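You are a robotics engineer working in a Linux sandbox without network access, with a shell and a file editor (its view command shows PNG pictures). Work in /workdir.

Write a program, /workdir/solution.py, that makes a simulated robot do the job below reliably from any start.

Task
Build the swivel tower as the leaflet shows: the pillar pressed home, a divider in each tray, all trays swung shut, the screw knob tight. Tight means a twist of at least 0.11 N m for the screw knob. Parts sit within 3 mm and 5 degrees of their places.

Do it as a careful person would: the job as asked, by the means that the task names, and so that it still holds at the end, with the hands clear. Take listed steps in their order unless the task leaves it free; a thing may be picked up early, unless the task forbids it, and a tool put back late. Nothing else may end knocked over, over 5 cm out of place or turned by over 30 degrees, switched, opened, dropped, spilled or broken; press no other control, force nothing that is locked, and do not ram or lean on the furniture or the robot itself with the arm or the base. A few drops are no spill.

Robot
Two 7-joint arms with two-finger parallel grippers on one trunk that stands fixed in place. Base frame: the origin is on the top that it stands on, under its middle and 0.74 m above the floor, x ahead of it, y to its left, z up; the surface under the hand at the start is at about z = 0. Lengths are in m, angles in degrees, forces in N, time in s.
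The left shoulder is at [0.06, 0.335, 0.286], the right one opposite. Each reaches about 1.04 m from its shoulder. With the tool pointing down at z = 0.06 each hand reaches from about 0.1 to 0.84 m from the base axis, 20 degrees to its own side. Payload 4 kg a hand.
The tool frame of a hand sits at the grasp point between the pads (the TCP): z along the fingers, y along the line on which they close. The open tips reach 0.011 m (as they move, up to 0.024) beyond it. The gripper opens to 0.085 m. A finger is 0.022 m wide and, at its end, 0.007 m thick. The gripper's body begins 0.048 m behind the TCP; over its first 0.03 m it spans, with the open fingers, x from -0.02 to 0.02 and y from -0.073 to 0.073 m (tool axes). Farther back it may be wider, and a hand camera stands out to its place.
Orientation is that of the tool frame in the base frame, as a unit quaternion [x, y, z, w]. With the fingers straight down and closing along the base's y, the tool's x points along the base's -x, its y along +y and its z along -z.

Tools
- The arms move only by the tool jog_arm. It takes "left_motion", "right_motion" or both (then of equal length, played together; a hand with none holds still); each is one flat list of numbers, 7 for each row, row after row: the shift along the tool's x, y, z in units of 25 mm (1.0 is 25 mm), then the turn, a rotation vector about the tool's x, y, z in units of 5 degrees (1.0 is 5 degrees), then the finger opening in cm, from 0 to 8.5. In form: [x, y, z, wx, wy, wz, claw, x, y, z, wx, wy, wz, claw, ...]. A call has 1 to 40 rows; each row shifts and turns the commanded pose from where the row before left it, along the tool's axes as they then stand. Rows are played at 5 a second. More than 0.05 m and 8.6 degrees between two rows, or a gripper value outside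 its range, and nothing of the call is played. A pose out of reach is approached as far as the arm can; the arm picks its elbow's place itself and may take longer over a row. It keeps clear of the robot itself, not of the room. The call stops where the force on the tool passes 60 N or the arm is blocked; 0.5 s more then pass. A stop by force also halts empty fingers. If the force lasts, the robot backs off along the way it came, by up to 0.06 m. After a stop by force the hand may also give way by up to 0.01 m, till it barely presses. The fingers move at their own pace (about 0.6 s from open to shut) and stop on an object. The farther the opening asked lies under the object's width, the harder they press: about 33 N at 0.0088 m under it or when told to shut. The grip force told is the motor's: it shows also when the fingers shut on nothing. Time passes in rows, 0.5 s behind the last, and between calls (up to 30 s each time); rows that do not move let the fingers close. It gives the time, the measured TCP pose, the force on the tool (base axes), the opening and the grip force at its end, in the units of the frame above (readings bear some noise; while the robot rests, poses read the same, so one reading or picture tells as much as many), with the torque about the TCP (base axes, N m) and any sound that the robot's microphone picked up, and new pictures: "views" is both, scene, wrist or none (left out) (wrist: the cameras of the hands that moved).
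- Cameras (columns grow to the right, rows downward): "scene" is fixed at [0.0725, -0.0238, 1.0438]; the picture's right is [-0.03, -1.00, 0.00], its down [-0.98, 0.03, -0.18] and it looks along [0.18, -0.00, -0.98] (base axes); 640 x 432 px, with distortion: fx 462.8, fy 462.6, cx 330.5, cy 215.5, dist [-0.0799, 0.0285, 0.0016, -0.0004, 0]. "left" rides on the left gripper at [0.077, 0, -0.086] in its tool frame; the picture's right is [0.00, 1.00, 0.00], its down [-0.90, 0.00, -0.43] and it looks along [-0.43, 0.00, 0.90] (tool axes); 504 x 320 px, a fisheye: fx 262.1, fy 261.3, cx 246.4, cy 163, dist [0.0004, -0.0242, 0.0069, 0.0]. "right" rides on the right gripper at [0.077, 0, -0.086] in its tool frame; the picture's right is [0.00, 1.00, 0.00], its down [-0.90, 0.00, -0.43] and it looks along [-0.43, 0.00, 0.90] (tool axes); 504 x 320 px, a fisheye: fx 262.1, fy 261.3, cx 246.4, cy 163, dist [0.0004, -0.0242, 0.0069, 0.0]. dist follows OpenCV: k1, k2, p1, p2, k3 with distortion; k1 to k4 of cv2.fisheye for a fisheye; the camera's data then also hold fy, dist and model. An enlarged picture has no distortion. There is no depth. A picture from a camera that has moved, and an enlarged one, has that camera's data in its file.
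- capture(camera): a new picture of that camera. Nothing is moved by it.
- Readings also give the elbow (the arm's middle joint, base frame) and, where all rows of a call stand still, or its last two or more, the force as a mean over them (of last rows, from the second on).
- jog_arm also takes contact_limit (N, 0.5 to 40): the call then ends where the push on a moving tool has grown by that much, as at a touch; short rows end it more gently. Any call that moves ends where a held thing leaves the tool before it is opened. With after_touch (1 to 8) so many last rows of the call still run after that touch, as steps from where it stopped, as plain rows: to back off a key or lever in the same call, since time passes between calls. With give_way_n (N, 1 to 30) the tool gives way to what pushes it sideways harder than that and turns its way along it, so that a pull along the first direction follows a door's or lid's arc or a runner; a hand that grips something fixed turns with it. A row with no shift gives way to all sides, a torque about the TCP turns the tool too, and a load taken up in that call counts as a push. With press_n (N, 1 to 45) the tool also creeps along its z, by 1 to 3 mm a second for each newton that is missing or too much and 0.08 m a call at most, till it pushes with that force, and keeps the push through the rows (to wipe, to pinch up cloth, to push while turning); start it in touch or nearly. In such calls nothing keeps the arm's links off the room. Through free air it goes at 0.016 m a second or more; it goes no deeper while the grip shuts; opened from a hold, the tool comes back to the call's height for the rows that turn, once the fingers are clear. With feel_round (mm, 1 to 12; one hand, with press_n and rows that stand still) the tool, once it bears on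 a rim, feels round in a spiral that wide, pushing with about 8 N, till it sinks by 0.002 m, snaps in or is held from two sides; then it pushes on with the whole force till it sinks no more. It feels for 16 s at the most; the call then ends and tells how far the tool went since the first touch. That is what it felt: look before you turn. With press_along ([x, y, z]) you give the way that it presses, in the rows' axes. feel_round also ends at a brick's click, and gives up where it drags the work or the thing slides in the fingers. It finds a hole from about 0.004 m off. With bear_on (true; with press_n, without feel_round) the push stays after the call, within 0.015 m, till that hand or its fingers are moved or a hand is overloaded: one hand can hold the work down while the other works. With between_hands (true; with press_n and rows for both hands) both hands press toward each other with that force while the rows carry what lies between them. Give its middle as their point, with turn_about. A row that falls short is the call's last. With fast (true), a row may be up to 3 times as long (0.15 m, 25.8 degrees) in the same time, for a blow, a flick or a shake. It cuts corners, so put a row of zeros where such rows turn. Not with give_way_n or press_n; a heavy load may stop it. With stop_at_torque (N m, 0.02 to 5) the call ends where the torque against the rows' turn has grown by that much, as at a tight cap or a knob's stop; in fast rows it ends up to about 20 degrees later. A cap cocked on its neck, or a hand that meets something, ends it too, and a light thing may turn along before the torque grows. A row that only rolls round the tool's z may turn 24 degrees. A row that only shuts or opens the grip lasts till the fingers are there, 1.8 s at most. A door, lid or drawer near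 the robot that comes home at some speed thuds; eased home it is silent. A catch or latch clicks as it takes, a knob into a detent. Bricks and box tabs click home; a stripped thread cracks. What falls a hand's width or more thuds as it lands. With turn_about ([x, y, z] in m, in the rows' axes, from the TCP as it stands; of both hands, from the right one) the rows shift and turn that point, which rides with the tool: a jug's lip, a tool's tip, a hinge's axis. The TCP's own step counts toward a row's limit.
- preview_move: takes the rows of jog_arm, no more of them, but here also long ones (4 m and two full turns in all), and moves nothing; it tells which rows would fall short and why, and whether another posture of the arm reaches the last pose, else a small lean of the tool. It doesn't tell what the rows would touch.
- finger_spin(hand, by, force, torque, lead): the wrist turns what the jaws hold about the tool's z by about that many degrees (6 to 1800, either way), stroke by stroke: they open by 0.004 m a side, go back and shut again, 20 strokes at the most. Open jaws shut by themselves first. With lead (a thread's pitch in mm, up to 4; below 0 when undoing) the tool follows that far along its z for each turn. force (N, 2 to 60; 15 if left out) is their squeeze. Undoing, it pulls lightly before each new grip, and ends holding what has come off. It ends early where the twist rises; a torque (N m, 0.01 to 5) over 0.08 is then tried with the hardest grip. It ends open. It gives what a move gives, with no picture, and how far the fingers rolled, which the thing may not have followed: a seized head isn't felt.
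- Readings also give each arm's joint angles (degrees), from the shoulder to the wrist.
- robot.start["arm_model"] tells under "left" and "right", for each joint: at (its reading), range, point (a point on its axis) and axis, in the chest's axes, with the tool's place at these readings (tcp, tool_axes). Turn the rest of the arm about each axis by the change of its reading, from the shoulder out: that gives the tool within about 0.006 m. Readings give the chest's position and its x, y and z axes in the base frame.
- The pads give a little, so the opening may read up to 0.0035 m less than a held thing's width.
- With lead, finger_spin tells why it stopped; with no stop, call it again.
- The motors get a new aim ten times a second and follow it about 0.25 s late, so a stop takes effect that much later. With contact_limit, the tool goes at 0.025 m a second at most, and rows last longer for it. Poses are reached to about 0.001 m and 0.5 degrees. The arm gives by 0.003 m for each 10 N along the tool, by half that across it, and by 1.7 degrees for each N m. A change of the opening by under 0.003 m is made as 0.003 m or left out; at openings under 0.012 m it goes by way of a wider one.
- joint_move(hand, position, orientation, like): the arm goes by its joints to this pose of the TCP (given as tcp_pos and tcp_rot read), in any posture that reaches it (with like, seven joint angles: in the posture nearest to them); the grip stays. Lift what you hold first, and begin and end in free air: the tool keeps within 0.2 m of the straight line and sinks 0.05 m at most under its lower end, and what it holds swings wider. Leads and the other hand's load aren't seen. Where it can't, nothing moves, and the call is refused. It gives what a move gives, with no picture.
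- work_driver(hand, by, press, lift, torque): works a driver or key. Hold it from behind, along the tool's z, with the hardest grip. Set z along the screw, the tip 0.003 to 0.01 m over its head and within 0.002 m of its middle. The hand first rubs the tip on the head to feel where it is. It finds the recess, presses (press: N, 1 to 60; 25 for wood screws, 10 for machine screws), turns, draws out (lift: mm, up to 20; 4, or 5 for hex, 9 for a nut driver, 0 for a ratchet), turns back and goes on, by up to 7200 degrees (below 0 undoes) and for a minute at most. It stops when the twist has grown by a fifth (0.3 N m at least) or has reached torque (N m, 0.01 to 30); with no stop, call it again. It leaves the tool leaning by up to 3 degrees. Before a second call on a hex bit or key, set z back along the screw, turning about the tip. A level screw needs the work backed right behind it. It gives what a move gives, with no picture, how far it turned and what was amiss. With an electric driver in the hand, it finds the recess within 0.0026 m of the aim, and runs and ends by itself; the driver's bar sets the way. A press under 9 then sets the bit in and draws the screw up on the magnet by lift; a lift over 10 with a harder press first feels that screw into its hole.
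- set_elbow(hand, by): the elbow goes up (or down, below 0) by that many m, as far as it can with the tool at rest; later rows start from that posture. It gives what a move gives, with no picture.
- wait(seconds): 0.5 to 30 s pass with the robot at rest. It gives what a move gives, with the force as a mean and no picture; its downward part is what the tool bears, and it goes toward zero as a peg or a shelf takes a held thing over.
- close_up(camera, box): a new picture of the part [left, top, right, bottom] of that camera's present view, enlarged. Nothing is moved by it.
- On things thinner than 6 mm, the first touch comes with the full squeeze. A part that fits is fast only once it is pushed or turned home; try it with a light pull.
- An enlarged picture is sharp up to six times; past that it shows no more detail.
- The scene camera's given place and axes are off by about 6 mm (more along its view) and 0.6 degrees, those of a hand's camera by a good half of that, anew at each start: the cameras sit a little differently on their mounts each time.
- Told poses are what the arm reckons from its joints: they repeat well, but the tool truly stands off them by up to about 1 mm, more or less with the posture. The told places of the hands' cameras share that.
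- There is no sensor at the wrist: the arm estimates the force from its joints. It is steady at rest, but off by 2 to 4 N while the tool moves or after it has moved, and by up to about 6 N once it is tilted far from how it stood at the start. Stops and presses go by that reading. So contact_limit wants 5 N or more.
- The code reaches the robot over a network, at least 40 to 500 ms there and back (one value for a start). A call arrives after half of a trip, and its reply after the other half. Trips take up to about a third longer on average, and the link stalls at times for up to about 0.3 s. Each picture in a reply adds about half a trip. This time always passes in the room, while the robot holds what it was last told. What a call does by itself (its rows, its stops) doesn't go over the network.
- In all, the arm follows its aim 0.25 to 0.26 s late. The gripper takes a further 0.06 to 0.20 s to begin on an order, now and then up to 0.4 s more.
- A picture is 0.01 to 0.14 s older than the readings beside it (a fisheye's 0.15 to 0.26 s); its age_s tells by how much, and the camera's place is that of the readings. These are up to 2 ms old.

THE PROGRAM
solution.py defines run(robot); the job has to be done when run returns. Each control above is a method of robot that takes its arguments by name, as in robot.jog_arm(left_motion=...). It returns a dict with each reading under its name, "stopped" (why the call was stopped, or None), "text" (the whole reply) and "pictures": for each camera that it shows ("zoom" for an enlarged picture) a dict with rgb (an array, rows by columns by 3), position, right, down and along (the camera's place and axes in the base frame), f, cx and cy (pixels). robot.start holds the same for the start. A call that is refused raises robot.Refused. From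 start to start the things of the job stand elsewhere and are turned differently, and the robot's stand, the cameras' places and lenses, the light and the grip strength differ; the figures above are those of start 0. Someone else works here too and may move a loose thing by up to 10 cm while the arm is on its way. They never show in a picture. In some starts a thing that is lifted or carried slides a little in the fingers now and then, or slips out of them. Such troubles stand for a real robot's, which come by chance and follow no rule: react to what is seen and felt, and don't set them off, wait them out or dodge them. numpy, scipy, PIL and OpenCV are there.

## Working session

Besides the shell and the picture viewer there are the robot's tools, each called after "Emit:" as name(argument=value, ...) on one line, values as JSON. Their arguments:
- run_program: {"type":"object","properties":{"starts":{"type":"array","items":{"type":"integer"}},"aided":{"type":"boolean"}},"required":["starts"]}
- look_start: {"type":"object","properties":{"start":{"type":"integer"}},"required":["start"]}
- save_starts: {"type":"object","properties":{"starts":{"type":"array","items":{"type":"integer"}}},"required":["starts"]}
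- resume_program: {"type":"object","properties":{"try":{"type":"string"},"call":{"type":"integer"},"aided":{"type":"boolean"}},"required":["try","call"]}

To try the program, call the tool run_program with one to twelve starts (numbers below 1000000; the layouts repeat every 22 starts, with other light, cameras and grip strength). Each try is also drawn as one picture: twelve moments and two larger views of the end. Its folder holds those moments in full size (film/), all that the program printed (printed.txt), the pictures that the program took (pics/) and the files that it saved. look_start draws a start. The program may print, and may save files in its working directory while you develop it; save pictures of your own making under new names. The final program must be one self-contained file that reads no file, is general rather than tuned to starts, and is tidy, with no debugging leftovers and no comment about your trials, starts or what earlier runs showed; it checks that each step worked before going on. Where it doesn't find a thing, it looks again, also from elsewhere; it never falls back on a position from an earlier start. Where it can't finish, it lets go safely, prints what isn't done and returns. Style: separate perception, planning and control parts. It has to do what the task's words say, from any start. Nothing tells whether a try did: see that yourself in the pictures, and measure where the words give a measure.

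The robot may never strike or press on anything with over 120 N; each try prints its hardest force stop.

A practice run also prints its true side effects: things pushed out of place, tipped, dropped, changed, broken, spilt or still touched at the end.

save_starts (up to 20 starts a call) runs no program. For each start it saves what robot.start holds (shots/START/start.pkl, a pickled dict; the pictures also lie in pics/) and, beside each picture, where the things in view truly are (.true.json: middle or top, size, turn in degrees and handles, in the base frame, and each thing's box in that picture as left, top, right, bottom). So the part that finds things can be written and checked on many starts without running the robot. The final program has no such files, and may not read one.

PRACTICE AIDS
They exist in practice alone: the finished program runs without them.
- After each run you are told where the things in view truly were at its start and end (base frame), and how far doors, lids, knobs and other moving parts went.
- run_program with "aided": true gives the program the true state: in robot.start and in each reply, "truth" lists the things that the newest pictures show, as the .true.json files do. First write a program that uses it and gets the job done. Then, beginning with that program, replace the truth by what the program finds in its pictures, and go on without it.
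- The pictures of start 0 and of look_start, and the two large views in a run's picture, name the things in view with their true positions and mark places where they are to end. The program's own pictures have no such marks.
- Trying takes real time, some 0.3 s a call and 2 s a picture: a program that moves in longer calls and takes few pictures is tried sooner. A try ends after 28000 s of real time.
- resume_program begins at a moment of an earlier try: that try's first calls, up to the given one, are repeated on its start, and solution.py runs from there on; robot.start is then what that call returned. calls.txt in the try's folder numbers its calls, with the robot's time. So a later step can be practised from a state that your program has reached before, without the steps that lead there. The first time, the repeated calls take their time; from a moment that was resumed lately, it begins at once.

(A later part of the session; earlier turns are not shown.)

View /workdir/dev/v.png

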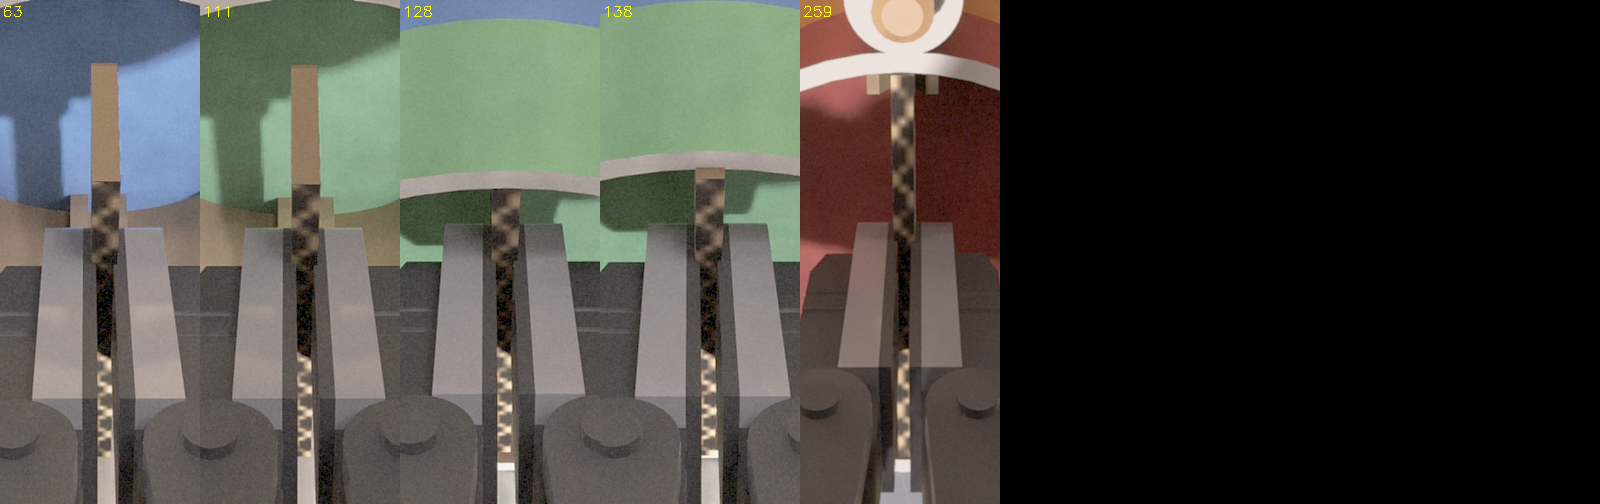

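```bash
cd /workdir && wc -l src/* && cat build.sh && ls dev runs && cat src/00_head* src/10_geometry* src/20_shapes*
```

```text
   21 src/00_head.py
  149 src/10_geometry.py
  206 src/20_shapes.py
  557 src/30_perception.py
  506 src/40_planning.py
  154 src/50_control.py
  483 src/60_job.py
 2076 total
#!/bin/bash
# build.sh [dev-file ...]: concatenates src/*.py (+ dev extras) into solution.py
cd /workdir; cat src/*.py "$@" > solution.py; cat src/*.py > dev/core.py
dev:
cal003.pkl
cases.py
core.py
ed.py
kin.py
layouts.py
lib0.py
lib1.py
m0.png
m12.png
m18.png
m6.png
mock.py
mockall.sh
mont.py
r1.py
r2.py
r3.py
r4.py
r5.py
rec.py
rect.py
replay.py
show.py
t1.py
t10.py
t11.py
t12.py
t13.py
t14.py
t15.py
t16.py
t17.py
t18.py
t19.py
t2.py
t3.py
t4.py
t5.py
t6.py
t7.py
t8.py
t9.py
util.py
v.png
v1.png
why.py
why2.py

runs:
002_start0
003_start0
004_start0
005_start0
006_start0
007_start0
008_start1
008_start10
008_start2
008_start3
008_start4
008_start5
008_start6
008_start7
008_start8
008_start9
009_start0
009_start12
009_start2
009_start5
010_start0
010_start12
010_start2
010_start5
"""Builds the swivel tower: pillar, five trays with a divider each, lid and screw knob.

The file has five parts: geometry, the shapes of the parts and of the hand, perception
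(outlines fitted to pictures), planning (grips and arm routes), control (the robot's calls),
and then the job that ties them together.  Lengths are in metres and angles in degrees.
"""
import colorsys
import functools
import itertools
from dataclasses import dataclass, field

import cv2
import numpy as np
from scipy.spatial.distance import cdist
from scipy.spatial.transform import Rotation

MM = 0.001


class Trouble(Exception):
    """A step did not work; the message says how."""


# ======================================================================================
# Geometry
# ======================================================================================

inv = np.linalg.inv
norm = np.linalg.norm


def shift(x=0.0, y=0.0, z=0.0):
    pose = np.eye(4)
    pose[:3, 3] = x, y, z
    return pose


def turn(vector):
    """The pose of a rotation vector given in radians."""
    pose = np.eye(4)
    pose[:3, :3] = cv2.Rodrigues(np.array(vector, float))[0]
    return pose


def turn_x(angle):
    return turn([np.radians(angle), 0, 0])


def turn_y(angle):
    return turn([0, np.radians(angle), 0])


def turn_z(angle):
    return turn([0, 0, np.radians(angle)])


def rotation_vector(pose):
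    return Rotation.from_matrix(pose[:3, :3]).as_rotvec()


def nudge(step):
    """The pose of a small step: three shifts and a rotation vector."""
    return shift(*step[:3]) @ turn(step[3:])


def step_between(start, end):
    change = inv(start) @ end
    return np.r_[change[:3, 3], rotation_vector(change)]


def place(pose, points):
    return np.asarray(points, float) @ pose[:3, :3].T + pose[:3, 3]


def yaw_of(pose):
    return np.degrees(np.arctan2(pose[1, 0], pose[0, 0]))


def tilt_of(pose):
    return np.degrees(np.arccos(np.clip(pose[2, 2], -1, 1)))


def wrap(angle):
    return (angle + 180) % 360 - 180


def apart(a, b):
    """The level distance between two poses."""
    return norm(a[:2, 3] - b[:2, 3])


def levelled(pose, height=0.0):
    """The pose without its tilt, at a given height."""
    return shift(*pose[:2, 3], height) @ turn_z(yaw_of(pose))


def unit(vectors):
    return vectors / (norm(vectors, axis=-1, keepdims=True) + 1e-12)


DOWN = turn_y(180)


@dataclass
class Solid:
    """A box, or a cylinder along its own z, round the origin of `pose`."""
    pose: np.ndarray
    half: np.ndarray
    round: bool = False

    def moved(self, pose):
        return Solid(pose @ self.pose, self.half, self.round)

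    def local(self, points):
        return (points - self.pose[:3, 3]) @ self.pose[:3, :3]

    def distance(self, points):
        """Signed distances of points from the surface."""
        p = self.local(points)
        if self.round:
            out = np.stack([np.hypot(p[..., 0], p[..., 1]), abs(p[..., 2])], -1) - self.half[1:]
        else:
            out = abs(p) - self.half
        return norm(np.maximum(out, 0), axis=-1) + np.minimum(out.max(-1), 0)

    def hides(self, eye, points, depth=1.5 * MM):
        """Whether the sight line to each point runs through more than `depth` of the solid."""
        start = self.local(eye)
        ray = self.local(points) - start + 1e-12
        low, high = (-self.half - start) / ray, (self.half - start) / ray
        enter, leave = np.minimum(low, high).max(-1), np.maximum(low, high).min(-1)
        if self.round:
            a, b = (ray[..., :2] ** 2).sum(-1), ray[..., :2] @ start[:2]
            root = np.sqrt(np.maximum(b * b - a * (start[:2] @ start[:2] - self.half[0] ** 2), 0))
            enter, leave = np.maximum(enter, (-b - root) / a), np.minimum(leave, (-b + root) / a)
        return (np.minimum(leave, 1) - np.maximum(enter, 0)) * norm(ray, axis=-1) > depth

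    def surface(self, spacing):
        """Points spread over the surface."""
        ticks = [np.linspace(-1, 1, int(np.ceil(2 * h / spacing)) + 1) for h in self.half]
        grid = np.stack(np.meshgrid(*ticks), -1).reshape(-1, 3)
        grid = grid[abs(grid).max(1) == 1]
        if self.round:
            grid[:, :2] = unit(grid[:, :2]) * abs(grid[:, :2]).max(1, keepdims=True)
        return place(self.pose, grid * self.half)


def box(x, y, z):
    """A box from its three spans in millimetres."""
    spans = np.array([x, y, z], float) * MM
    return Solid(shift(*spans.mean(1)), abs(spans[:, 1] - spans[:, 0]) / 2)


def cylinder(radius, z, at=(0, 0)):
    """An upright cylinder, in millimetres."""
    half = np.array([radius, radius, abs(z[1] - z[0]) / 2]) * MM
    return Solid(shift(at[0] * MM, at[1] * MM, np.mean(z) * MM), half, True)


def bar(start, end, width, thickness):
    """A box between two (y, z) points that is `width` wide along x, in millimetres."""
    start, end = np.array(start, float), np.array(end, float)
    angle = np.degrees(np.arctan2(*(end - start)[::-1]))
    half = np.array([width, norm(end - start), thickness]) / 2 * MM
    return Solid(shift(0, *(start + end) / 2 * MM) @ turn_x(angle), half)


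def clearance(points, solids):
    """The least distance between points and solids."""
    return min((solid.distance(points).min() for solid in solids), default=1.0)


# ======================================================================================
# Shapes of the parts and of the hand (in millimetres)
#
# Foot, trays, dividers and lid share one frame: the origin is under the middle of a tray,
# y points to the rod and -x to the pillar.
# ======================================================================================

ROD_AT, PEG_AT = (0, 52), (-49.5, 0)
ROD, PEG = shift(0, ROD_AT[1] * MM), shift(PEG_AT[0] * MM)
FOOT_TOP, TRAY_HEIGHT, TRAY_FLOOR = 15 * MM, 24 * MM, 3 * MM
ROD_SHOULDER, STUD_TOP, PEG_TOP = 140 * MM, 152 * MM, 29 * MM
STAND_TOP, SLOT_FLOOR, SLOT_PITCH = 4 * MM, 8 * MM, 26 * MM
LID_SEAT, KNOB_SEAT = 132 * MM, 139 * MM
TRAY_HUES = {"blue tray": 220, "green tray": 135, "yellow tray": 47, "orange tray": 23,
             "red tray": 1}


def swung(angle, height=0.0):
    """The pose in the tower of a tray that is swung open by an angle."""
    return shift(z=height) @ ROD @ turn_z(angle) @ inv(ROD)


def arc(radius, z, at=(0, 0), span=(0, 360), white=0, spacing=4):
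    """Edge samples (point, direction, white) along a level circle.

    `white` is 1 where the inner side is the whiter one, -1 for the outer side, 0 if unknown.
    """
    length = np.radians(span[1] - span[0])
    count = max(int(np.ceil(length * radius / spacing)), int(np.ceil(length * 2.5)))
    angle = np.radians(span[0]) + (np.arange(count) + 0.5) * length / count
    c, s, one = np.cos(angle), np.sin(angle), np.ones(count)
    points = np.stack([at[0] + radius * c, at[1] + radius * s, z * one], 1) * MM
    return np.c_[points, -s, c, 0 * one, white * one]


def line(start, end, white=0, spacing=4):
    """Edge samples along a line; `white` is 1 where its left side is the whiter one."""
    start, end = np.array(start, float), np.array(end, float)
    count = int(np.ceil(norm(end - start) / spacing))
    points = start + ((np.arange(count) + 0.5) / count)[:, None] * (end - start)
    return np.c_[points * MM, np.tile(np.r_[unit(end - start), white], (count, 1))]


def rectangle(width, length, z, at=(0, 0), corner=0, white=0):
    """Edge samples round a level rectangle with rounded corners."""
    x, y = width / 2 - corner, length / 2 - corner
    centres = np.array([(x, y), (-x, y), (-x, -y), (x, -y)]) + at
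    edges = []
    for k, out in enumerate(np.array([(0, 1), (-1, 0), (0, -1), (1, 0)]) * corner):
        edges.append(line([*centres[k] + out, z], [*centres[(k + 1) % 4] + out, z], white))
        if corner:
            edges.append(arc(corner, z, centres[k], (90 * k, 90 * k + 90), white))
    return np.vstack(edges)


@dataclass
class Post:
    """A bare upright cylinder, which shows as two lines."""
    radius: float
    span: tuple
    at: tuple = (0, 0)

    def samples(self, eye):
        toward = eye[:2] / MM - self.at
        lean = np.arccos(min(self.radius / norm(toward), 1))
        angles = np.arctan2(toward[1], toward[0]) + np.array([lean, -lean])
        sides = np.array(self.at) + self.radius * np.c_[np.cos(angles), np.sin(angles)]
        return np.vstack([line([*side, self.span[0]], [*side, self.span[1]]) for side in sides])


@dataclass
class Cap:
    """A short upright cylinder with rounded edges, which shows as one closed curve."""
    radius: float
    span: tuple
    rounding: float

    def samples(self, eye):
        ring = arc(self.radius - self.rounding, np.mean(self.span), spacing=1.5)
        points, out = ring[:, :3], unit(ring[:, :3] * [1, 1, 0])
        sight = unit(eye - points)
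        normal = unit(out * sight[:, 2:] - np.outer((out * sight).sum(1), [0, 0, 1]))
        rise = np.sign(normal[:, 2]) * (np.ptp(self.span) / 2 - self.rounding)
        points = points + (np.outer(rise, [0, 0, 1]) + normal * self.rounding) * MM
        return np.c_[points, np.cross(sight, normal), ring[:, 6]]


@dataclass(eq=False)
class Shape:
    """What a part looks like and the room that it takes."""
    edges: list                                  # sharp edges, as arrays of samples
    solids: list
    curved: list = field(default_factory=list)   # posts, caps and pieces

    def samples(self, eye):
        """All edge samples as seen from `eye`, a point in the shape's frame."""
        return np.vstack([*self.edges, *(surface.samples(eye) for surface in self.curved)])

    def skin(self):
        """A few points that span the shape."""
        return np.vstack([solid.surface(0.025) for solid in self.solids])


@dataclass
class Piece:
    """The outline of a shape that sits at a pose within another shape."""
    shape: Shape
    pose: np.ndarray

    def samples(self, eye):
        samples = self.shape.samples(place(inv(self.pose), eye))
        return np.c_[place(self.pose, samples[:, :3]), samples[:, 3:6] @ self.pose[:3, :3].T,
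                     samples[:, 6]]


FOOT_MIDDLE = (-6.5, 8.5)
FOOT_OUTLINE = rectangle(124, 126, 15, FOOT_MIDDLE, corner=14.5)
FOOT = Shape(
    [FOOT_OUTLINE, arc(2, 152, ROD_AT, spacing=1.5), arc(3.2, 29, PEG_AT, spacing=2)],
    [box((-68.5, 55.5), (-54.5, 71.5), (0, 15)), cylinder(5, (15, 140), ROD_AT),
     cylinder(3, (140, 151), ROD_AT), cylinder(4, (15, 28), PEG_AT)],
    [Post(5, (18, 137), ROD_AT), Post(3, (142, 150), ROD_AT), Post(4.3, (16, 26), PEG_AT)])

TRAY_RIM = np.vstack([arc(41, 24, span=(105, 435), white=1), arc(37.8, 24, white=-1)])
TRAY_SLEEVE = np.vstack([arc(9.55, 24, ROD_AT, (-50, 230), white=1, spacing=2),
                         arc(5.4, 24, ROD_AT, white=-1, spacing=2)])
RIM = Shape([TRAY_RIM], [])
TRAY = Shape(
    [TRAY_RIM, TRAY_SLEEVE],
    [cylinder(41, (0, 24)), cylinder(9.5, (0, 24), ROD_AT), box((-5, 5), (-49, -41), (7, 17))])


def flute(swing=1.2, aside=0.0, white=0):
    """Edge samples along the wave of corrugated card that shows on a divider's top edge."""
    x, rate = np.arange(-35, 35.1, 1.0), -2 * np.pi / 7.77
    along = unit(np.c_[np.ones(len(x)), swing * rate * np.cos(rate * x), 0 * x])
    points = np.c_[x, swing * np.sin(rate * x), 0 * x + 20] + aside * np.cross([0, 0, 1], along)
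    return np.c_[points * MM, along, np.full(len(x), white)]


DIVIDER = Shape(
    [flute(aside=-0.55, white=1), flute(aside=0.55, white=-1)]
    + [line((-37, y, z), (37, y, z)) for y in (-1.5, 1.5) for z in (0, 20)]
    + [line((x, -1.2, z), (x, 1.2, z), spacing=0.3) for x in (-37, 37) for z in (0, 20)]
    + [line((x, y, 0), (x, y, 20), spacing=2) for x in (-37, 37) for y in (-1.5, 1.5)],
    [box((-37, 37), (-1.5, 1.5), (0, 20))])

SLOT_LINES = np.vstack([line((-37, y, 28), (37, y, 28)) for y in range(-52, 53, 26)])
RACK = Shape([rectangle(90, 128, 14)], [box((-45, 45), (-64, 64), (0, 14))])

STAND_OUTLINE = rectangle(40, 40, 4)
STAND = Shape([STAND_OUTLINE], [box((-20, 20), (-20, 20), (0, 4)), cylinder(4, (4, 18))])

PILLAR = Shape(
    [arc(8, 120.5, spacing=2), arc(2.6, 129, spacing=2), arc(8, 0.3, spacing=1.5)],
    [cylinder(8, (0, 120.5)), cylinder(4, (120.5, 128))],
    [Post(8, (2, 119)), Post(4, (121, 126))])

LID_DISC = np.vstack([arc(42, 7, span=(112, 157)), arc(42, 7, span=(203, 428))])
LID = Shape(
    [LID_DISC, arc(12.5, 7, ROD_AT, (-5, 185), spacing=2), arc(5.4, 7, ROD_AT, spacing=2),
     arc(11, 7, PEG_AT, (85, 275), spacing=2), arc(4.6, 7, PEG_AT, spacing=2), arc(8.6, 24)],
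    [cylinder(42, (0, 7)), cylinder(12.5, (3, 7), ROD_AT), cylinder(11, (3, 7), PEG_AT),
     cylinder(8.5, (7, 24))])

KNOB = Shape([], [cylinder(13, (10, 19)), cylinder(9, (0, 21))], [Cap(14, (8, 21), 3)])


def finger_reach(gap):
    """How far the finger tips stand beyond the TCP at an opening."""
    return (np.sqrt(57.15 ** 2 - (gap / MM / 2 - 5.5) ** 2) - 33.2) * MM


def pad_outline(gap):
    """The edges of both pads that the hand's camera sees, in the tool frame."""
    tip, edges = finger_reach(gap) / MM - 0.4, []
    for inner, outer in np.outer((1, -1), gap / MM / 2 + np.array([0, 8.3])):
        corners = [(-10.1, inner, tip - 35.1), (-10.1, inner, tip), (9.3, inner, tip),
                   (9.3, outer, tip), (9.3, outer, tip - 35.1), (9.3, inner, tip - 35.1)]
        edges += [line(start, end, spacing=1.5) for start, end in zip(corners, corners[1:])]
    return Shape(edges, [])


def finger_solids(gap):
    """The parts of both fingers that go down round a thing, in the tool frame."""
    inner, tip = gap / MM / 2, finger_reach(gap) / MM
    return [box((-11, 11), (side * inner, side * (inner + thickness)), span)
            for side in (1, -1)
            for thickness, span in ((6.5, (tip - 7, tip)), (12.5, (tip - 44, tip - 7)))]


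def hand_solids(gap):
    """The gripper behind its fingers, with the camera and the wrist, in the tool frame."""
    inner, tip = gap / MM / 2, finger_reach(gap) / MM
    knuckle = 57 + 10 * gap / 0.085
    solids = [box((-30, 30), (-42, 42), (-105, -68)), cylinder(40, (-290, -105)),
              box((-57, -31), (-17, 17), (-125, -87)), box((62, 100), (-14, 14), (-120, -93)),
              box((30, 82), (-48, 48), (-176, -140))]
    for side in (1, -1):
        joint = (side * (inner + 8), tip - 44)
        solids += [bar(joint, (side * 13, -78), 39, 12),
                   bar((side * (inner + 14), tip - 40), (side * knuckle, -62), 27, 14),
                   bar((side * (knuckle + 4), -58), (side * 32, -92), 27, 16)]
    return solids
```

```bash
cd /workdir && cat src/60_job*
```

```text
# ======================================================================================
# The job
# ======================================================================================

@dataclass
class Hold:
    """A part in a hand: the tool's pose in the part's frame, and where the part came from."""
    arm: Arm
    grip: np.ndarray
    origin: np.ndarray
    shape: Shape


class Job:
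    """Works through the leaflet, looking before and checking after each step."""
    ATTEMPTS = 6
    CARRY = STUD_TOP + 25 * MM    # above this height a part is clear of the tower
    DITHER = ((0, 0), (0, 0), (1, 0), (-1, 0), (0, 1), (0, -1))    # mm, for renewed attempts

    def __init__(self, robot):
        self.robot, self.steps = robot, leaflet()
        self.arms = {side: Arm(robot, side) for side in ("left", "right")}
        self.planner = Planner({side: arm.chain for side, arm in self.arms.items()})
        self.scene, self.hold, self.working = Scene(), None, None
        self.last_seen, self.mistaken = {}, []

    def run(self):
        step = self.steps[0]
        try:
            self.survey()
            for step in self.steps:
                self.perform(step)
            print("The tower is built.")
        except (Trouble, self.robot.Refused) as trouble:
            missing = [later.name for later in self.steps[self.steps.index(step):]]
            print(f"Stopped, as {trouble}. Not done: {', '.join(missing)}.")
        self.withdraw(step)

    def perform(self, step):
        for attempt in range(self.ATTEMPTS):
            try:
                if self.hold is None:
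                    self.fetch(step)
                self.fit(step, self.align(step) @ shift(*np.array(self.DITHER[attempt]) * MM))
                self.inspect(step)
                return
            except (Trouble, self.robot.Refused) as trouble:
                print(f"{step.name}: {trouble}")
                self.back_off(step)
        raise Trouble(f"the {step.name} would not go into its place")

    # Finding things -------------------------------------------------------------------

    def survey(self):
        """Looks over the bench with both hands, and learns how their cameras sit."""
        arms = list(self.arms.values())
        views = [arm.view(arm.lens) for arm in arms]
        paths, way = {}, {arm: np.copysign(1, arm.chain.roll(arm.pose)) for arm in arms}
        for arm in arms:
            out = np.array([0.31, arm.pose[1, 3]]) - arm.chain.shoulder[:2]
            out[0] = max(out[0], np.sqrt(max(0.3 ** 2 - out[1] ** 2, 0)))
            spot = arm.chain.upright([*arm.chain.shoulder[:2] + out, 0.37], 120 * way[arm])
            paths[arm] = glide(arm.aim, spot)
        for _ in range(3):
            follow_together(self.robot, paths)
            views += [arm.glance() for arm in arms]
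            paths = {arm: [arm.aim @ turn_z(-way[arm] * angle) for angle in range(20, 121, 20)]
                     for arm in arms}
        for arm in arms:
            pictures = [view.picture for view in views if view.mount is arm.mount]
            calibrate_on_pads(pictures, arm.eye, arm.mount, arm.gap)
        sides = [view.pose[1, 3] for view in views]
        region, mounts = [(-0.06, min(sides) - 0.25), (0.72, max(sides) + 0.35)], [a.mount for a in arms]
        refine(Finder(views, region).rims(), views, (6, 6, 0, 0, 0, 0), mounts=mounts,
               doubts=(3, 2, 1.2, 0.7, 0.4))
        finder, scene = Finder(views, region), self.scene
        middle = shift(0.35, np.mean(sides))
        found = {name: finder.find(name) or self.look_for(name, middle)
                 for name in ("foot", "pillar", "rack")}
        scene.foot, stand = found["foot"].pose, found["pillar"].pose
        scene.fixed["stand"] = Body(STAND, stand)
        scene.loose["pillar"] = Body(PILLAR, stand @ shift(z=STAND_TOP))
        scene.set_rack(found["rack"], [s.name for s in self.steps if s.kind is DIVIDER_KIND])
        self.planner.bench = bench_solids(scene.bench())
        for step in self.steps:
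            self.last_seen[step.name] = middle
            body = step.kind.stands and finder.find(step.name)
            if body:
                scene.loose[step.name] = body

    def recognise(self, name, views, near, reach):
        """A thing that some views show within `reach` of a place, or None."""
        solids = self.scene.solids(name) if name != "foot" else self.scene.on_table()
        region = [near[:2, 3] - reach - 0.07, near[:2, 3] + reach + 0.07]
        finder = Finder(views, region, solids + self.load() + self.mistaken)
        if name == "foot" and self.scene.foot is not None:
            return finder.foot(self.scene.tower().shape)
        return finder.find(name)

    def look_for(self, name, near):
        """Looks for a thing from one place after another, starting where it was last seen."""
        spots = [shift(x, y, 0.34) for x in (0.22, 0.33, 0.44) for y in np.arange(-0.7, 0.8, 0.1)]
        visited = []
        for spot in sorted(spots, key=lambda spot: apart(spot, near)):
            if len(visited) < 6 and all(apart(spot, other) > 0.17 for other in visited):
                views = self.look_round(spot[:3, 3])
                visited += [spot] * bool(views)
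                body = views and self.recognise(name, views, spot, 0.22)
                if body:
                    return body
        raise Trouble(f"the {name} is nowhere to be seen")

    def look_round(self, point):
        """Pictures from a point with the hand rolled three ways, if an arm gets there."""
        arms = [self.hold.arm] if self.hold else self.arms.values()
        arm = min(arms, key=lambda arm: arm.chain.strain(arm.chain.upright(point, 0)))
        way, views = np.copysign(1, arm.chain.roll(arm.pose)), []
        for roll in (110, 0, -110):
            route = self.route(arm, arm.chain.upright(point, way * roll))
            if route:
                self.take(arm, route)
                views.append(arm.glance())
        return views

    def look_again(self, arm, step):
        """Finds a part anew from just above it; tells whether it is about where it was."""
        name, before = step.name, self.scene.loose.pop(step.name)
        self.last_seen[name] = before.pose
        body, solids = Body(before.shape, before.pose), self.surroundings(step)
        view = arm.close_up(before.skin(), 25)
        if step.kind is DIVIDER_KIND:
            there = fit_divider(body, view, solids, (4, 9, 0, 0, 0, 1.6))
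        elif step.kind.turns == ANY_TURN:
            there = fit_on_table(body, [view], solids, 7, 0) > 0.5
        else:
            there = fit_turnable(body, [view], solids) > 0.6
        if not there:
            body = step.kind.stands and self.recognise(name, [arm.glance()], before.pose, 0.11)
            if not body:
                self.mistaken.append(cylinder(25, (0, 30)).moved(before.pose))
                return False
        self.scene.loose[name] = body
        return there and abs(yaw_of(inv(before.pose) @ body.pose)) < 8

    # Getting about --------------------------------------------------------------------

    def load(self):
        """The solids of the part that is held."""
        if self.hold is None:
            return []
        pose = self.hold.arm.pose @ inv(self.hold.grip)
        return Body(self.hold.shape, pose).solids()

    def route(self, arm, pose, dip=0.0):
        load = place(inv(self.hold.grip), self.hold.shape.skin()) if self.hold else ()
        return self.planner.route(arm.side, arm.joints, arm.aim, pose, self.scene.solids(), load, dip)

    def take(self, arm, route):
        self.make_room(arm, route.balls, 0.02)
        self.working = arm
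        arm.take(route)

    def travel(self, arm, *poses, dip=0.0):
        """Goes to the first of some poses to which there is a free way."""
        route = next(filter(None, (self.route(arm, pose, dip) for pose in poses)), None)
        if route is None:
            raise Trouble(f"the {arm.side} arm has no free way")
        self.take(arm, route)

    def make_room(self, arm, balls, margin):
        """Moves the other arm away if it is near the room that this one needs."""
        other = next(other for other in self.arms.values() if other is not arm)
        if ball_gap(balls, other.balls()) < margin:
            route = self.planner.parking(other.side, other.joints, other.aim, self.scene.solids(),
                                         balls, arm.balls())
            if route:
                other.take(route)
            elif ball_gap(balls, other.balls()) < 0:
                raise Trouble(f"the {other.side} arm cannot get out of the way")

    def watch(self, arm, pose, body):
        """Goes to the pose near a given one from which the camera sees the most of a body."""
        load = [solid.moved(inv(arm.pose)) for solid in self.load()]
        site = Site(pose, self.scene.solids(), 0)

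        def loss(spot):
            camera = arm.camera(spot)
            eye = place(inv(body.pose), camera.pose[:3, 3])
            points = place(body.pose, body.shape.samples(eye)[:, :3])
            seen = camera.visible(points, body.solids() + [solid.moved(spot) for solid in load])
            return (apart(spot, pose) - seen.mean()
                    + 0.05 * min(self.planner.effort(arm.side, site, spot, arm.gap), 20))

        back, aside = (unit(pose[:3, k] * [-1, -1, 0]) for k in (0, 1))
        spots = sorted((shift(*x * back + y * aside) @ pose
                        for x in (0, 0.035, 0.07) for y in (0, 0.04, -0.04)), key=loss)
        self.travel(arm, *spots[:3], pose)

    # Fetching a part ------------------------------------------------------------------

    def surroundings(self, step):
        """The solids round a part, less the tray that a divider is to go into."""
        tray = self.scene.open_tray() if step.kind is DIVIDER_KIND else None
        return self.scene.solids(step.name, tray)

    def seat_site(self, step):
        return Site(self.scene.seat(step), self.surroundings(step), step.lift)

    def plan(self, step):
        """The next transfer for a part, and whether that takes it to its seat."""
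        kind, scene, planner = step.kind, self.scene, self.planner
        arms = {side: (arm.joints, arm.aim) for side, arm in self.arms.items()}
        pose = scene.loose[step.name].pose
        source = Site(pose, self.surroundings(step), planner.HOVER)
        grips = [way for way in kind.grips if not kind.spins or tilt_of(way[0]) > 179]
        direct = planner.transfer(kind, source, self.seat_site(step), arms, grips)
        if kind.stands and (direct is None or direct.cost > 4):
            cost, first = planner.relay(kind, source, self.seat_site(step), arms, grips, scene.bench())
            if first and (direct is None or cost + 1 < direct.cost):
                return first, False
        if direct is None:
            raise Trouble("no arm can bring it to its place")
        return direct, True

    def fetch(self, step):
        """Takes a part in a grip that suits its seat, if need be by way of a spot on the table."""
        for _ in range(5):
            if step.name not in self.scene.loose:
                self.scene.loose[step.name] = self.look_for(step.name, self.last_seen[step.name])
            transfer, direct = self.plan(step)
            arm = self.arms[transfer.side]
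            self.make_room(arm, transfer.balls, 0.09)
            arm.claw = step.kind.opening
            low = self.scene.loose[step.name].pose @ transfer.grip
            self.travel(arm, shift(z=self.planner.HOVER) @ low, dip=self.planner.HOVER)
            if self.look_again(arm, step):
                self.grasp(arm, step, transfer.grip)
                if direct:
                    return
                self.set_down(step, transfer.target)
        raise Trouble("it keeps getting away")

    def grasp(self, arm, step, grip):
        pose = self.scene.loose[step.name].pose
        arm.move(shift(z=0.022) @ pose @ grip)
        if arm.reach(pose @ grip):
            raise Trouble("the fingers met something on the way down")
        arm.set_jaws(0)
        if not arm.holds(step.kind):
            raise Trouble(f"the fingers closed to {arm.gap / MM:.1f} mm")
        del self.scene.loose[step.name]
        self.hold = Hold(arm, grip, pose, step.kind.shape)
        on_tower = apart(pose, self.scene.foot) < 0.06
        arm.reach(shift(z=max(0.016, on_tower * (step.entry - pose[2, 3]))) @ arm.aim)
        arm.rise(0.03)
        self.check_hold(step)

    def check_hold(self, step):
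        if not self.hold.arm.holds(step.kind):
            raise Trouble("it is not held as it should be")

    def set_down(self, step, pose):
        """Puts the held part down at a pose outside the tower."""
        arm, low = self.hold.arm, pose @ self.hold.grip
        self.travel(arm, shift(z=0.03) @ low, dip=0.03)
        self.check_hold(step)
        arm.reach(shift(z=0.5 * MM) @ low, 4 * MM)
        self.release(step)
        self.scene.loose[step.name] = Body(step.kind.shape, pose)

    def release(self, step):
        arm, self.hold = self.hold.arm, None
        arm.set_jaws(step.kind.width + 9 * MM)
        arm.rise(0.03, 0.01)

    # Fitting a part -------------------------------------------------------------------

    def over_seat(self, step):
        """The tool's pose with the held part on its seat, turned as is easiest."""
        arm, site = self.hold.arm, self.seat_site(step)
        poses = [site.pose @ turn_z(angle) @ self.hold.grip for angle in step.kind.turns]
        efforts = [self.planner.effort(arm.side, site, pose, step.kind.opening)
                   + abs(arm.chain.roll(pose) - arm.chain.roll(arm.aim)) / 600 for pose in poses]
        if min(efforts) == np.inf:
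            self.put_away(step)
            raise Trouble("its place is out of reach with this grip")
        return poses[int(np.argmin(efforts))]

    def sight_tower(self, step):
        """Brings the held part above the tower and finds the tower there; gives the view."""
        arm, scene = self.hold.arm, self.scene
        for _ in range(3):
            high = shift(z=self.CARRY - step.seat[2, 3]) @ self.over_seat(step)
            self.watch(arm, high, scene.tower())
            self.check_hold(step)
            view, tower, noted = arm.glance(), scene.tower(), scene.foot
            view.cover += self.load()
            search(tower, [view], (6, 6, 0, 0, 0, 4), scene.on_table(), ticks=13)
            scene.foot = tower.pose
            if scene.refit([view], [], (0, 0, 0.05)) > 0.42:
                return view
            scene.foot = noted
            moved = self.recognise("foot", [view], noted, 0.11) or self.look_for("foot", noted)
            scene.foot = levelled(moved.pose)
        raise Trouble("the tower is not plainly seen")

    def measure_hold(self, step, *points):
        """Looks closely at the held part; gives its pose, or None, and the view."""
        hold = self.hold
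        pivot = hold.grip @ shift(z=finger_reach(step.kind.width) - 5 * MM)
        body = Body(hold.shape, hold.arm.pose @ inv(hold.grip), pivot)
        view = hold.arm.close_up(np.vstack([body.skin(), *points]))
        return body.pose if fit_in_hand(body, view) else None, view

    def has_tipped(self, step):
        """Whether the held part has been tipped in the fingers by what it met."""
        pose = self.measure_hold(step)[0]
        return pose is None or tilt_of(self.hold.grip @ inv(self.hold.arm.pose) @ pose) > 3

    def align(self, step):
        """Measures the held part against the tower; gives the tool's pose that seats it."""
        hold, arm, scene = self.hold, self.hold.arm, self.scene
        overview = self.sight_tower(step)
        seat = self.over_seat(step)
        spin = inv(scene.seat(step)) @ seat @ inv(hold.grip)
        self.travel(arm, shift(z=step.lift + 3 * MM) @ seat, dip=step.lift + 3 * MM)
        pose, view = self.measure_hold(step, place(scene.seat(step), (0, 0, step.lift - 0.015)))
        if pose is None:
            raise Trouble("it is not plainly seen in the hand")
        hold.grip = inv(pose) @ arm.pose
        view.cover += self.load()
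        scene.refit([overview, view], [], (*step.seat[:2, 3], step.entry))
        return scene.seat(step) @ spin @ hold.grip

    def fit(self, step, seat):
        """Brings the held part to its seat; `seat` is the tool's pose there."""
        {PILLAR_KIND: self.press_pillar, TRAY_KIND: self.thread_tray, LID_KIND: self.lower_lid,
         DIVIDER_KIND: self.slot_divider, KNOB_KIND: self.screw_knob}[step.kind](step, seat)

    def poise(self, pose):
        """Holds the tool as exactly as can be at a pose in free air."""
        arm = self.hold.arm
        arm.move(pose)
        if apart(arm.aim, pose) > 0.3 * MM:
            arm.move(pose)

    def short_of(self, seat):
        """How far the tool stands above a pose."""
        return self.hold.arm.pose[2, 3] - seat[2, 3]

    def press_pillar(self, step, seat):
        arm = self.hold.arm
        self.poise(shift(z=step.lift - 3 * MM) @ seat)
        arm.heard = ""
        arm.reach(shift(z=-MM) @ seat, 3 * MM)
        if self.short_of(seat) > 6 * MM:
            arm.press(20, 1, feel_round=4)
        for force in (26, 36):
            if "snap" not in arm.heard and self.short_of(seat) < 6 * MM:
                arm.press(force, 2.4)
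        if "snap" not in arm.heard and self.short_of(seat) > 0:
            raise Trouble("it did not snap home")
        self.release(step)

    def thread_tray(self, step, seat):
        """Lowers a tray down the rod, a little open, and swings it shut."""
        arm, frame = self.hold.arm, seat @ inv(self.hold.grip)

        def at(angle, height):
            return frame @ swung(angle, height) @ self.hold.grip

        self.poise(at(5, step.lift - 3 * MM))
        caught = arm.reach(at(5, ROD_SHOULDER - 13 * MM - step.seat[2, 3]), 3 * MM)
        if caught or self.has_tipped(step):
            raise Trouble("its sleeve caught on the rod")
        if arm.reach(at(5, MM)) and self.short_of(seat) > 3 * MM:
            raise Trouble("it stuck on the rod")
        arm.feel([at(angle, MM) for angle in (4, 3, 2, 1, 0)])
        self.release(step)

    def slot_divider(self, step, seat):
        """Puts a divider in with one end first, and swings its tray shut by it."""
        arm, site = self.hold.arm, self.seat_site(step)
        held = inv(site.pose) @ seat

        def at(x, z, tilt=0):
            return site.pose @ shift(x * MM, 0, z * MM) @ turn_y(tilt) @ held

        end = min((-1, 1), key=lambda end: 0.4 * end
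                  + self.planner.crowding(at(0, 21, 4 * end), arm.gap, site.things))
        self.poise(at(-1.8 * end, 27, 4 * end))
        way = [(-1.8, 24, 4), (-1.8, 21, 4), (-1.8, 21, 4), (0.9, 21, 4), (0.9, 21, 4),
               (0.9, 19.5, 2), (0.6, 17, 0), *((0, z, 0) for z in (14, 11, 8, 5, 2.5, 0.5))]
        touched = arm.feel([at(x * end, z, tilt * end) for x, z, tilt in way])
        if (touched and self.short_of(seat) > 3 * MM) or self.has_tipped(step):
            raise Trouble("it met something above its place")
        shut = self.scene.foot @ swung(-0.4) @ step.seat @ shift(-0.7 * MM, 0, 0.5 * MM) @ held
        arm.reach(shut, MM)
        self.release(step)

    def lower_lid(self, step, seat):
        arm = self.hold.arm
        self.poise(shift(z=step.lift - 3 * MM) @ seat)
        touched = arm.reach(shift(z=-0.5 * MM) @ seat, 2.5 * MM)
        print("lid", touched, self.short_of(seat) / MM)
        if (touched and self.short_of(seat) > 4.5 * MM) or self.has_tipped(step):
            raise Trouble("it met something above its place")
        self.release(step)

    def screw_knob(self, step, seat):
        arm = self.hold.arm
        self.poise(shift(z=step.lift - 3 * MM) @ seat)
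        print("knob", arm.reach(seat, 2 * MM), self.short_of(seat) / MM)
        for _ in range(3):
            reply = arm.spin(1800, lead=1, torque=0.17, force=20)
            print(reply["text"][reply["text"].index("chest axes"):][70:], self.short_of(seat) / MM)
            if reply["stopped"]:
                break
        self.release(step)

    def inspect(self, step):
        """Checks by a picture that a part sits in its place, and notes it as built."""
        arm, scene = self.working, self.scene
        body = Body(step.kind.shape, scene.seat(step))
        self.last_seen[step.name] = body.pose
        high = raised(shift(z=0.02) @ arm.aim, self.CARRY + 0.02)
        self.watch(arm, high, body)
        view = arm.close_up(np.vstack([body.skin(), scene.tower().skin()]))
        scene.refit([view], body.solids(), step.seat[:3, 3])
        body.pose = scene.seat(step)
        if step.kind is DIVIDER_KIND:
            there = fit_divider(body, view, self.surroundings(step), (1, 3, 4, 0, 0, 4.8))
        else:
            there = fit_in_tower(body, [view], scene.tower().solids()) > 0.45
        if not there:
            raise Trouble("it is not seen in its place")
        pose = inv(scene.foot) @ body.pose
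        off = inv(step.seat) @ pose
        if norm(off[:3, 3]) > step.kind.leeway or tilt_of(off) > 3.5 or abs(yaw_of(off)) > 8:
            scene.loose[step.name] = body
            raise Trouble("it does not sit right")
        angle = yaw_of(off) if step.kind is TRAY_KIND else 0
        scene.built[step.name] = Body(body.shape, swung(angle) @ step.seat)

    # When something goes wrong --------------------------------------------------------

    def back_off(self, step):
        """Lifts the working hand clear, with the part if it still has it."""
        arm = self.working
        if arm is None:
            return
        arm.play([arm.aim] * 2)
        if self.hold and arm.gap > 0.4 * step.kind.width:
            height = self.CARRY - (arm.pose @ inv(self.hold.grip))[2, 3]
        else:
            if self.hold:
                self.last_seen[step.name], self.hold = arm.pose, None
            arm.set_jaws(max(arm.gap, step.kind.opening))
            height = min(0.05, self.CARRY + 0.05 - arm.pose[2, 3])
        if height > 0:
            arm.reach(shift(z=min(height, 0.03)) @ arm.aim)
            arm.rise(max(height - 0.03, 0))

    def put_away(self, step):
        """Puts the held part back where it came from."""
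        self.set_down(step, self.hold.origin)

    def withdraw(self, step):
        """Lets go of what is held and takes the hands clear."""
        try:
            if self.hold:
                self.put_away(step)
            for arm in self.arms.values():
                if arm.aim[2, 3] < 0.26:
                    arm.move(raised(arm.aim, 0.26))
        except (Trouble, self.robot.Refused) as trouble:
            print(f"While withdrawing: {trouble}")


def run(robot):
    Job(robot).run()
```

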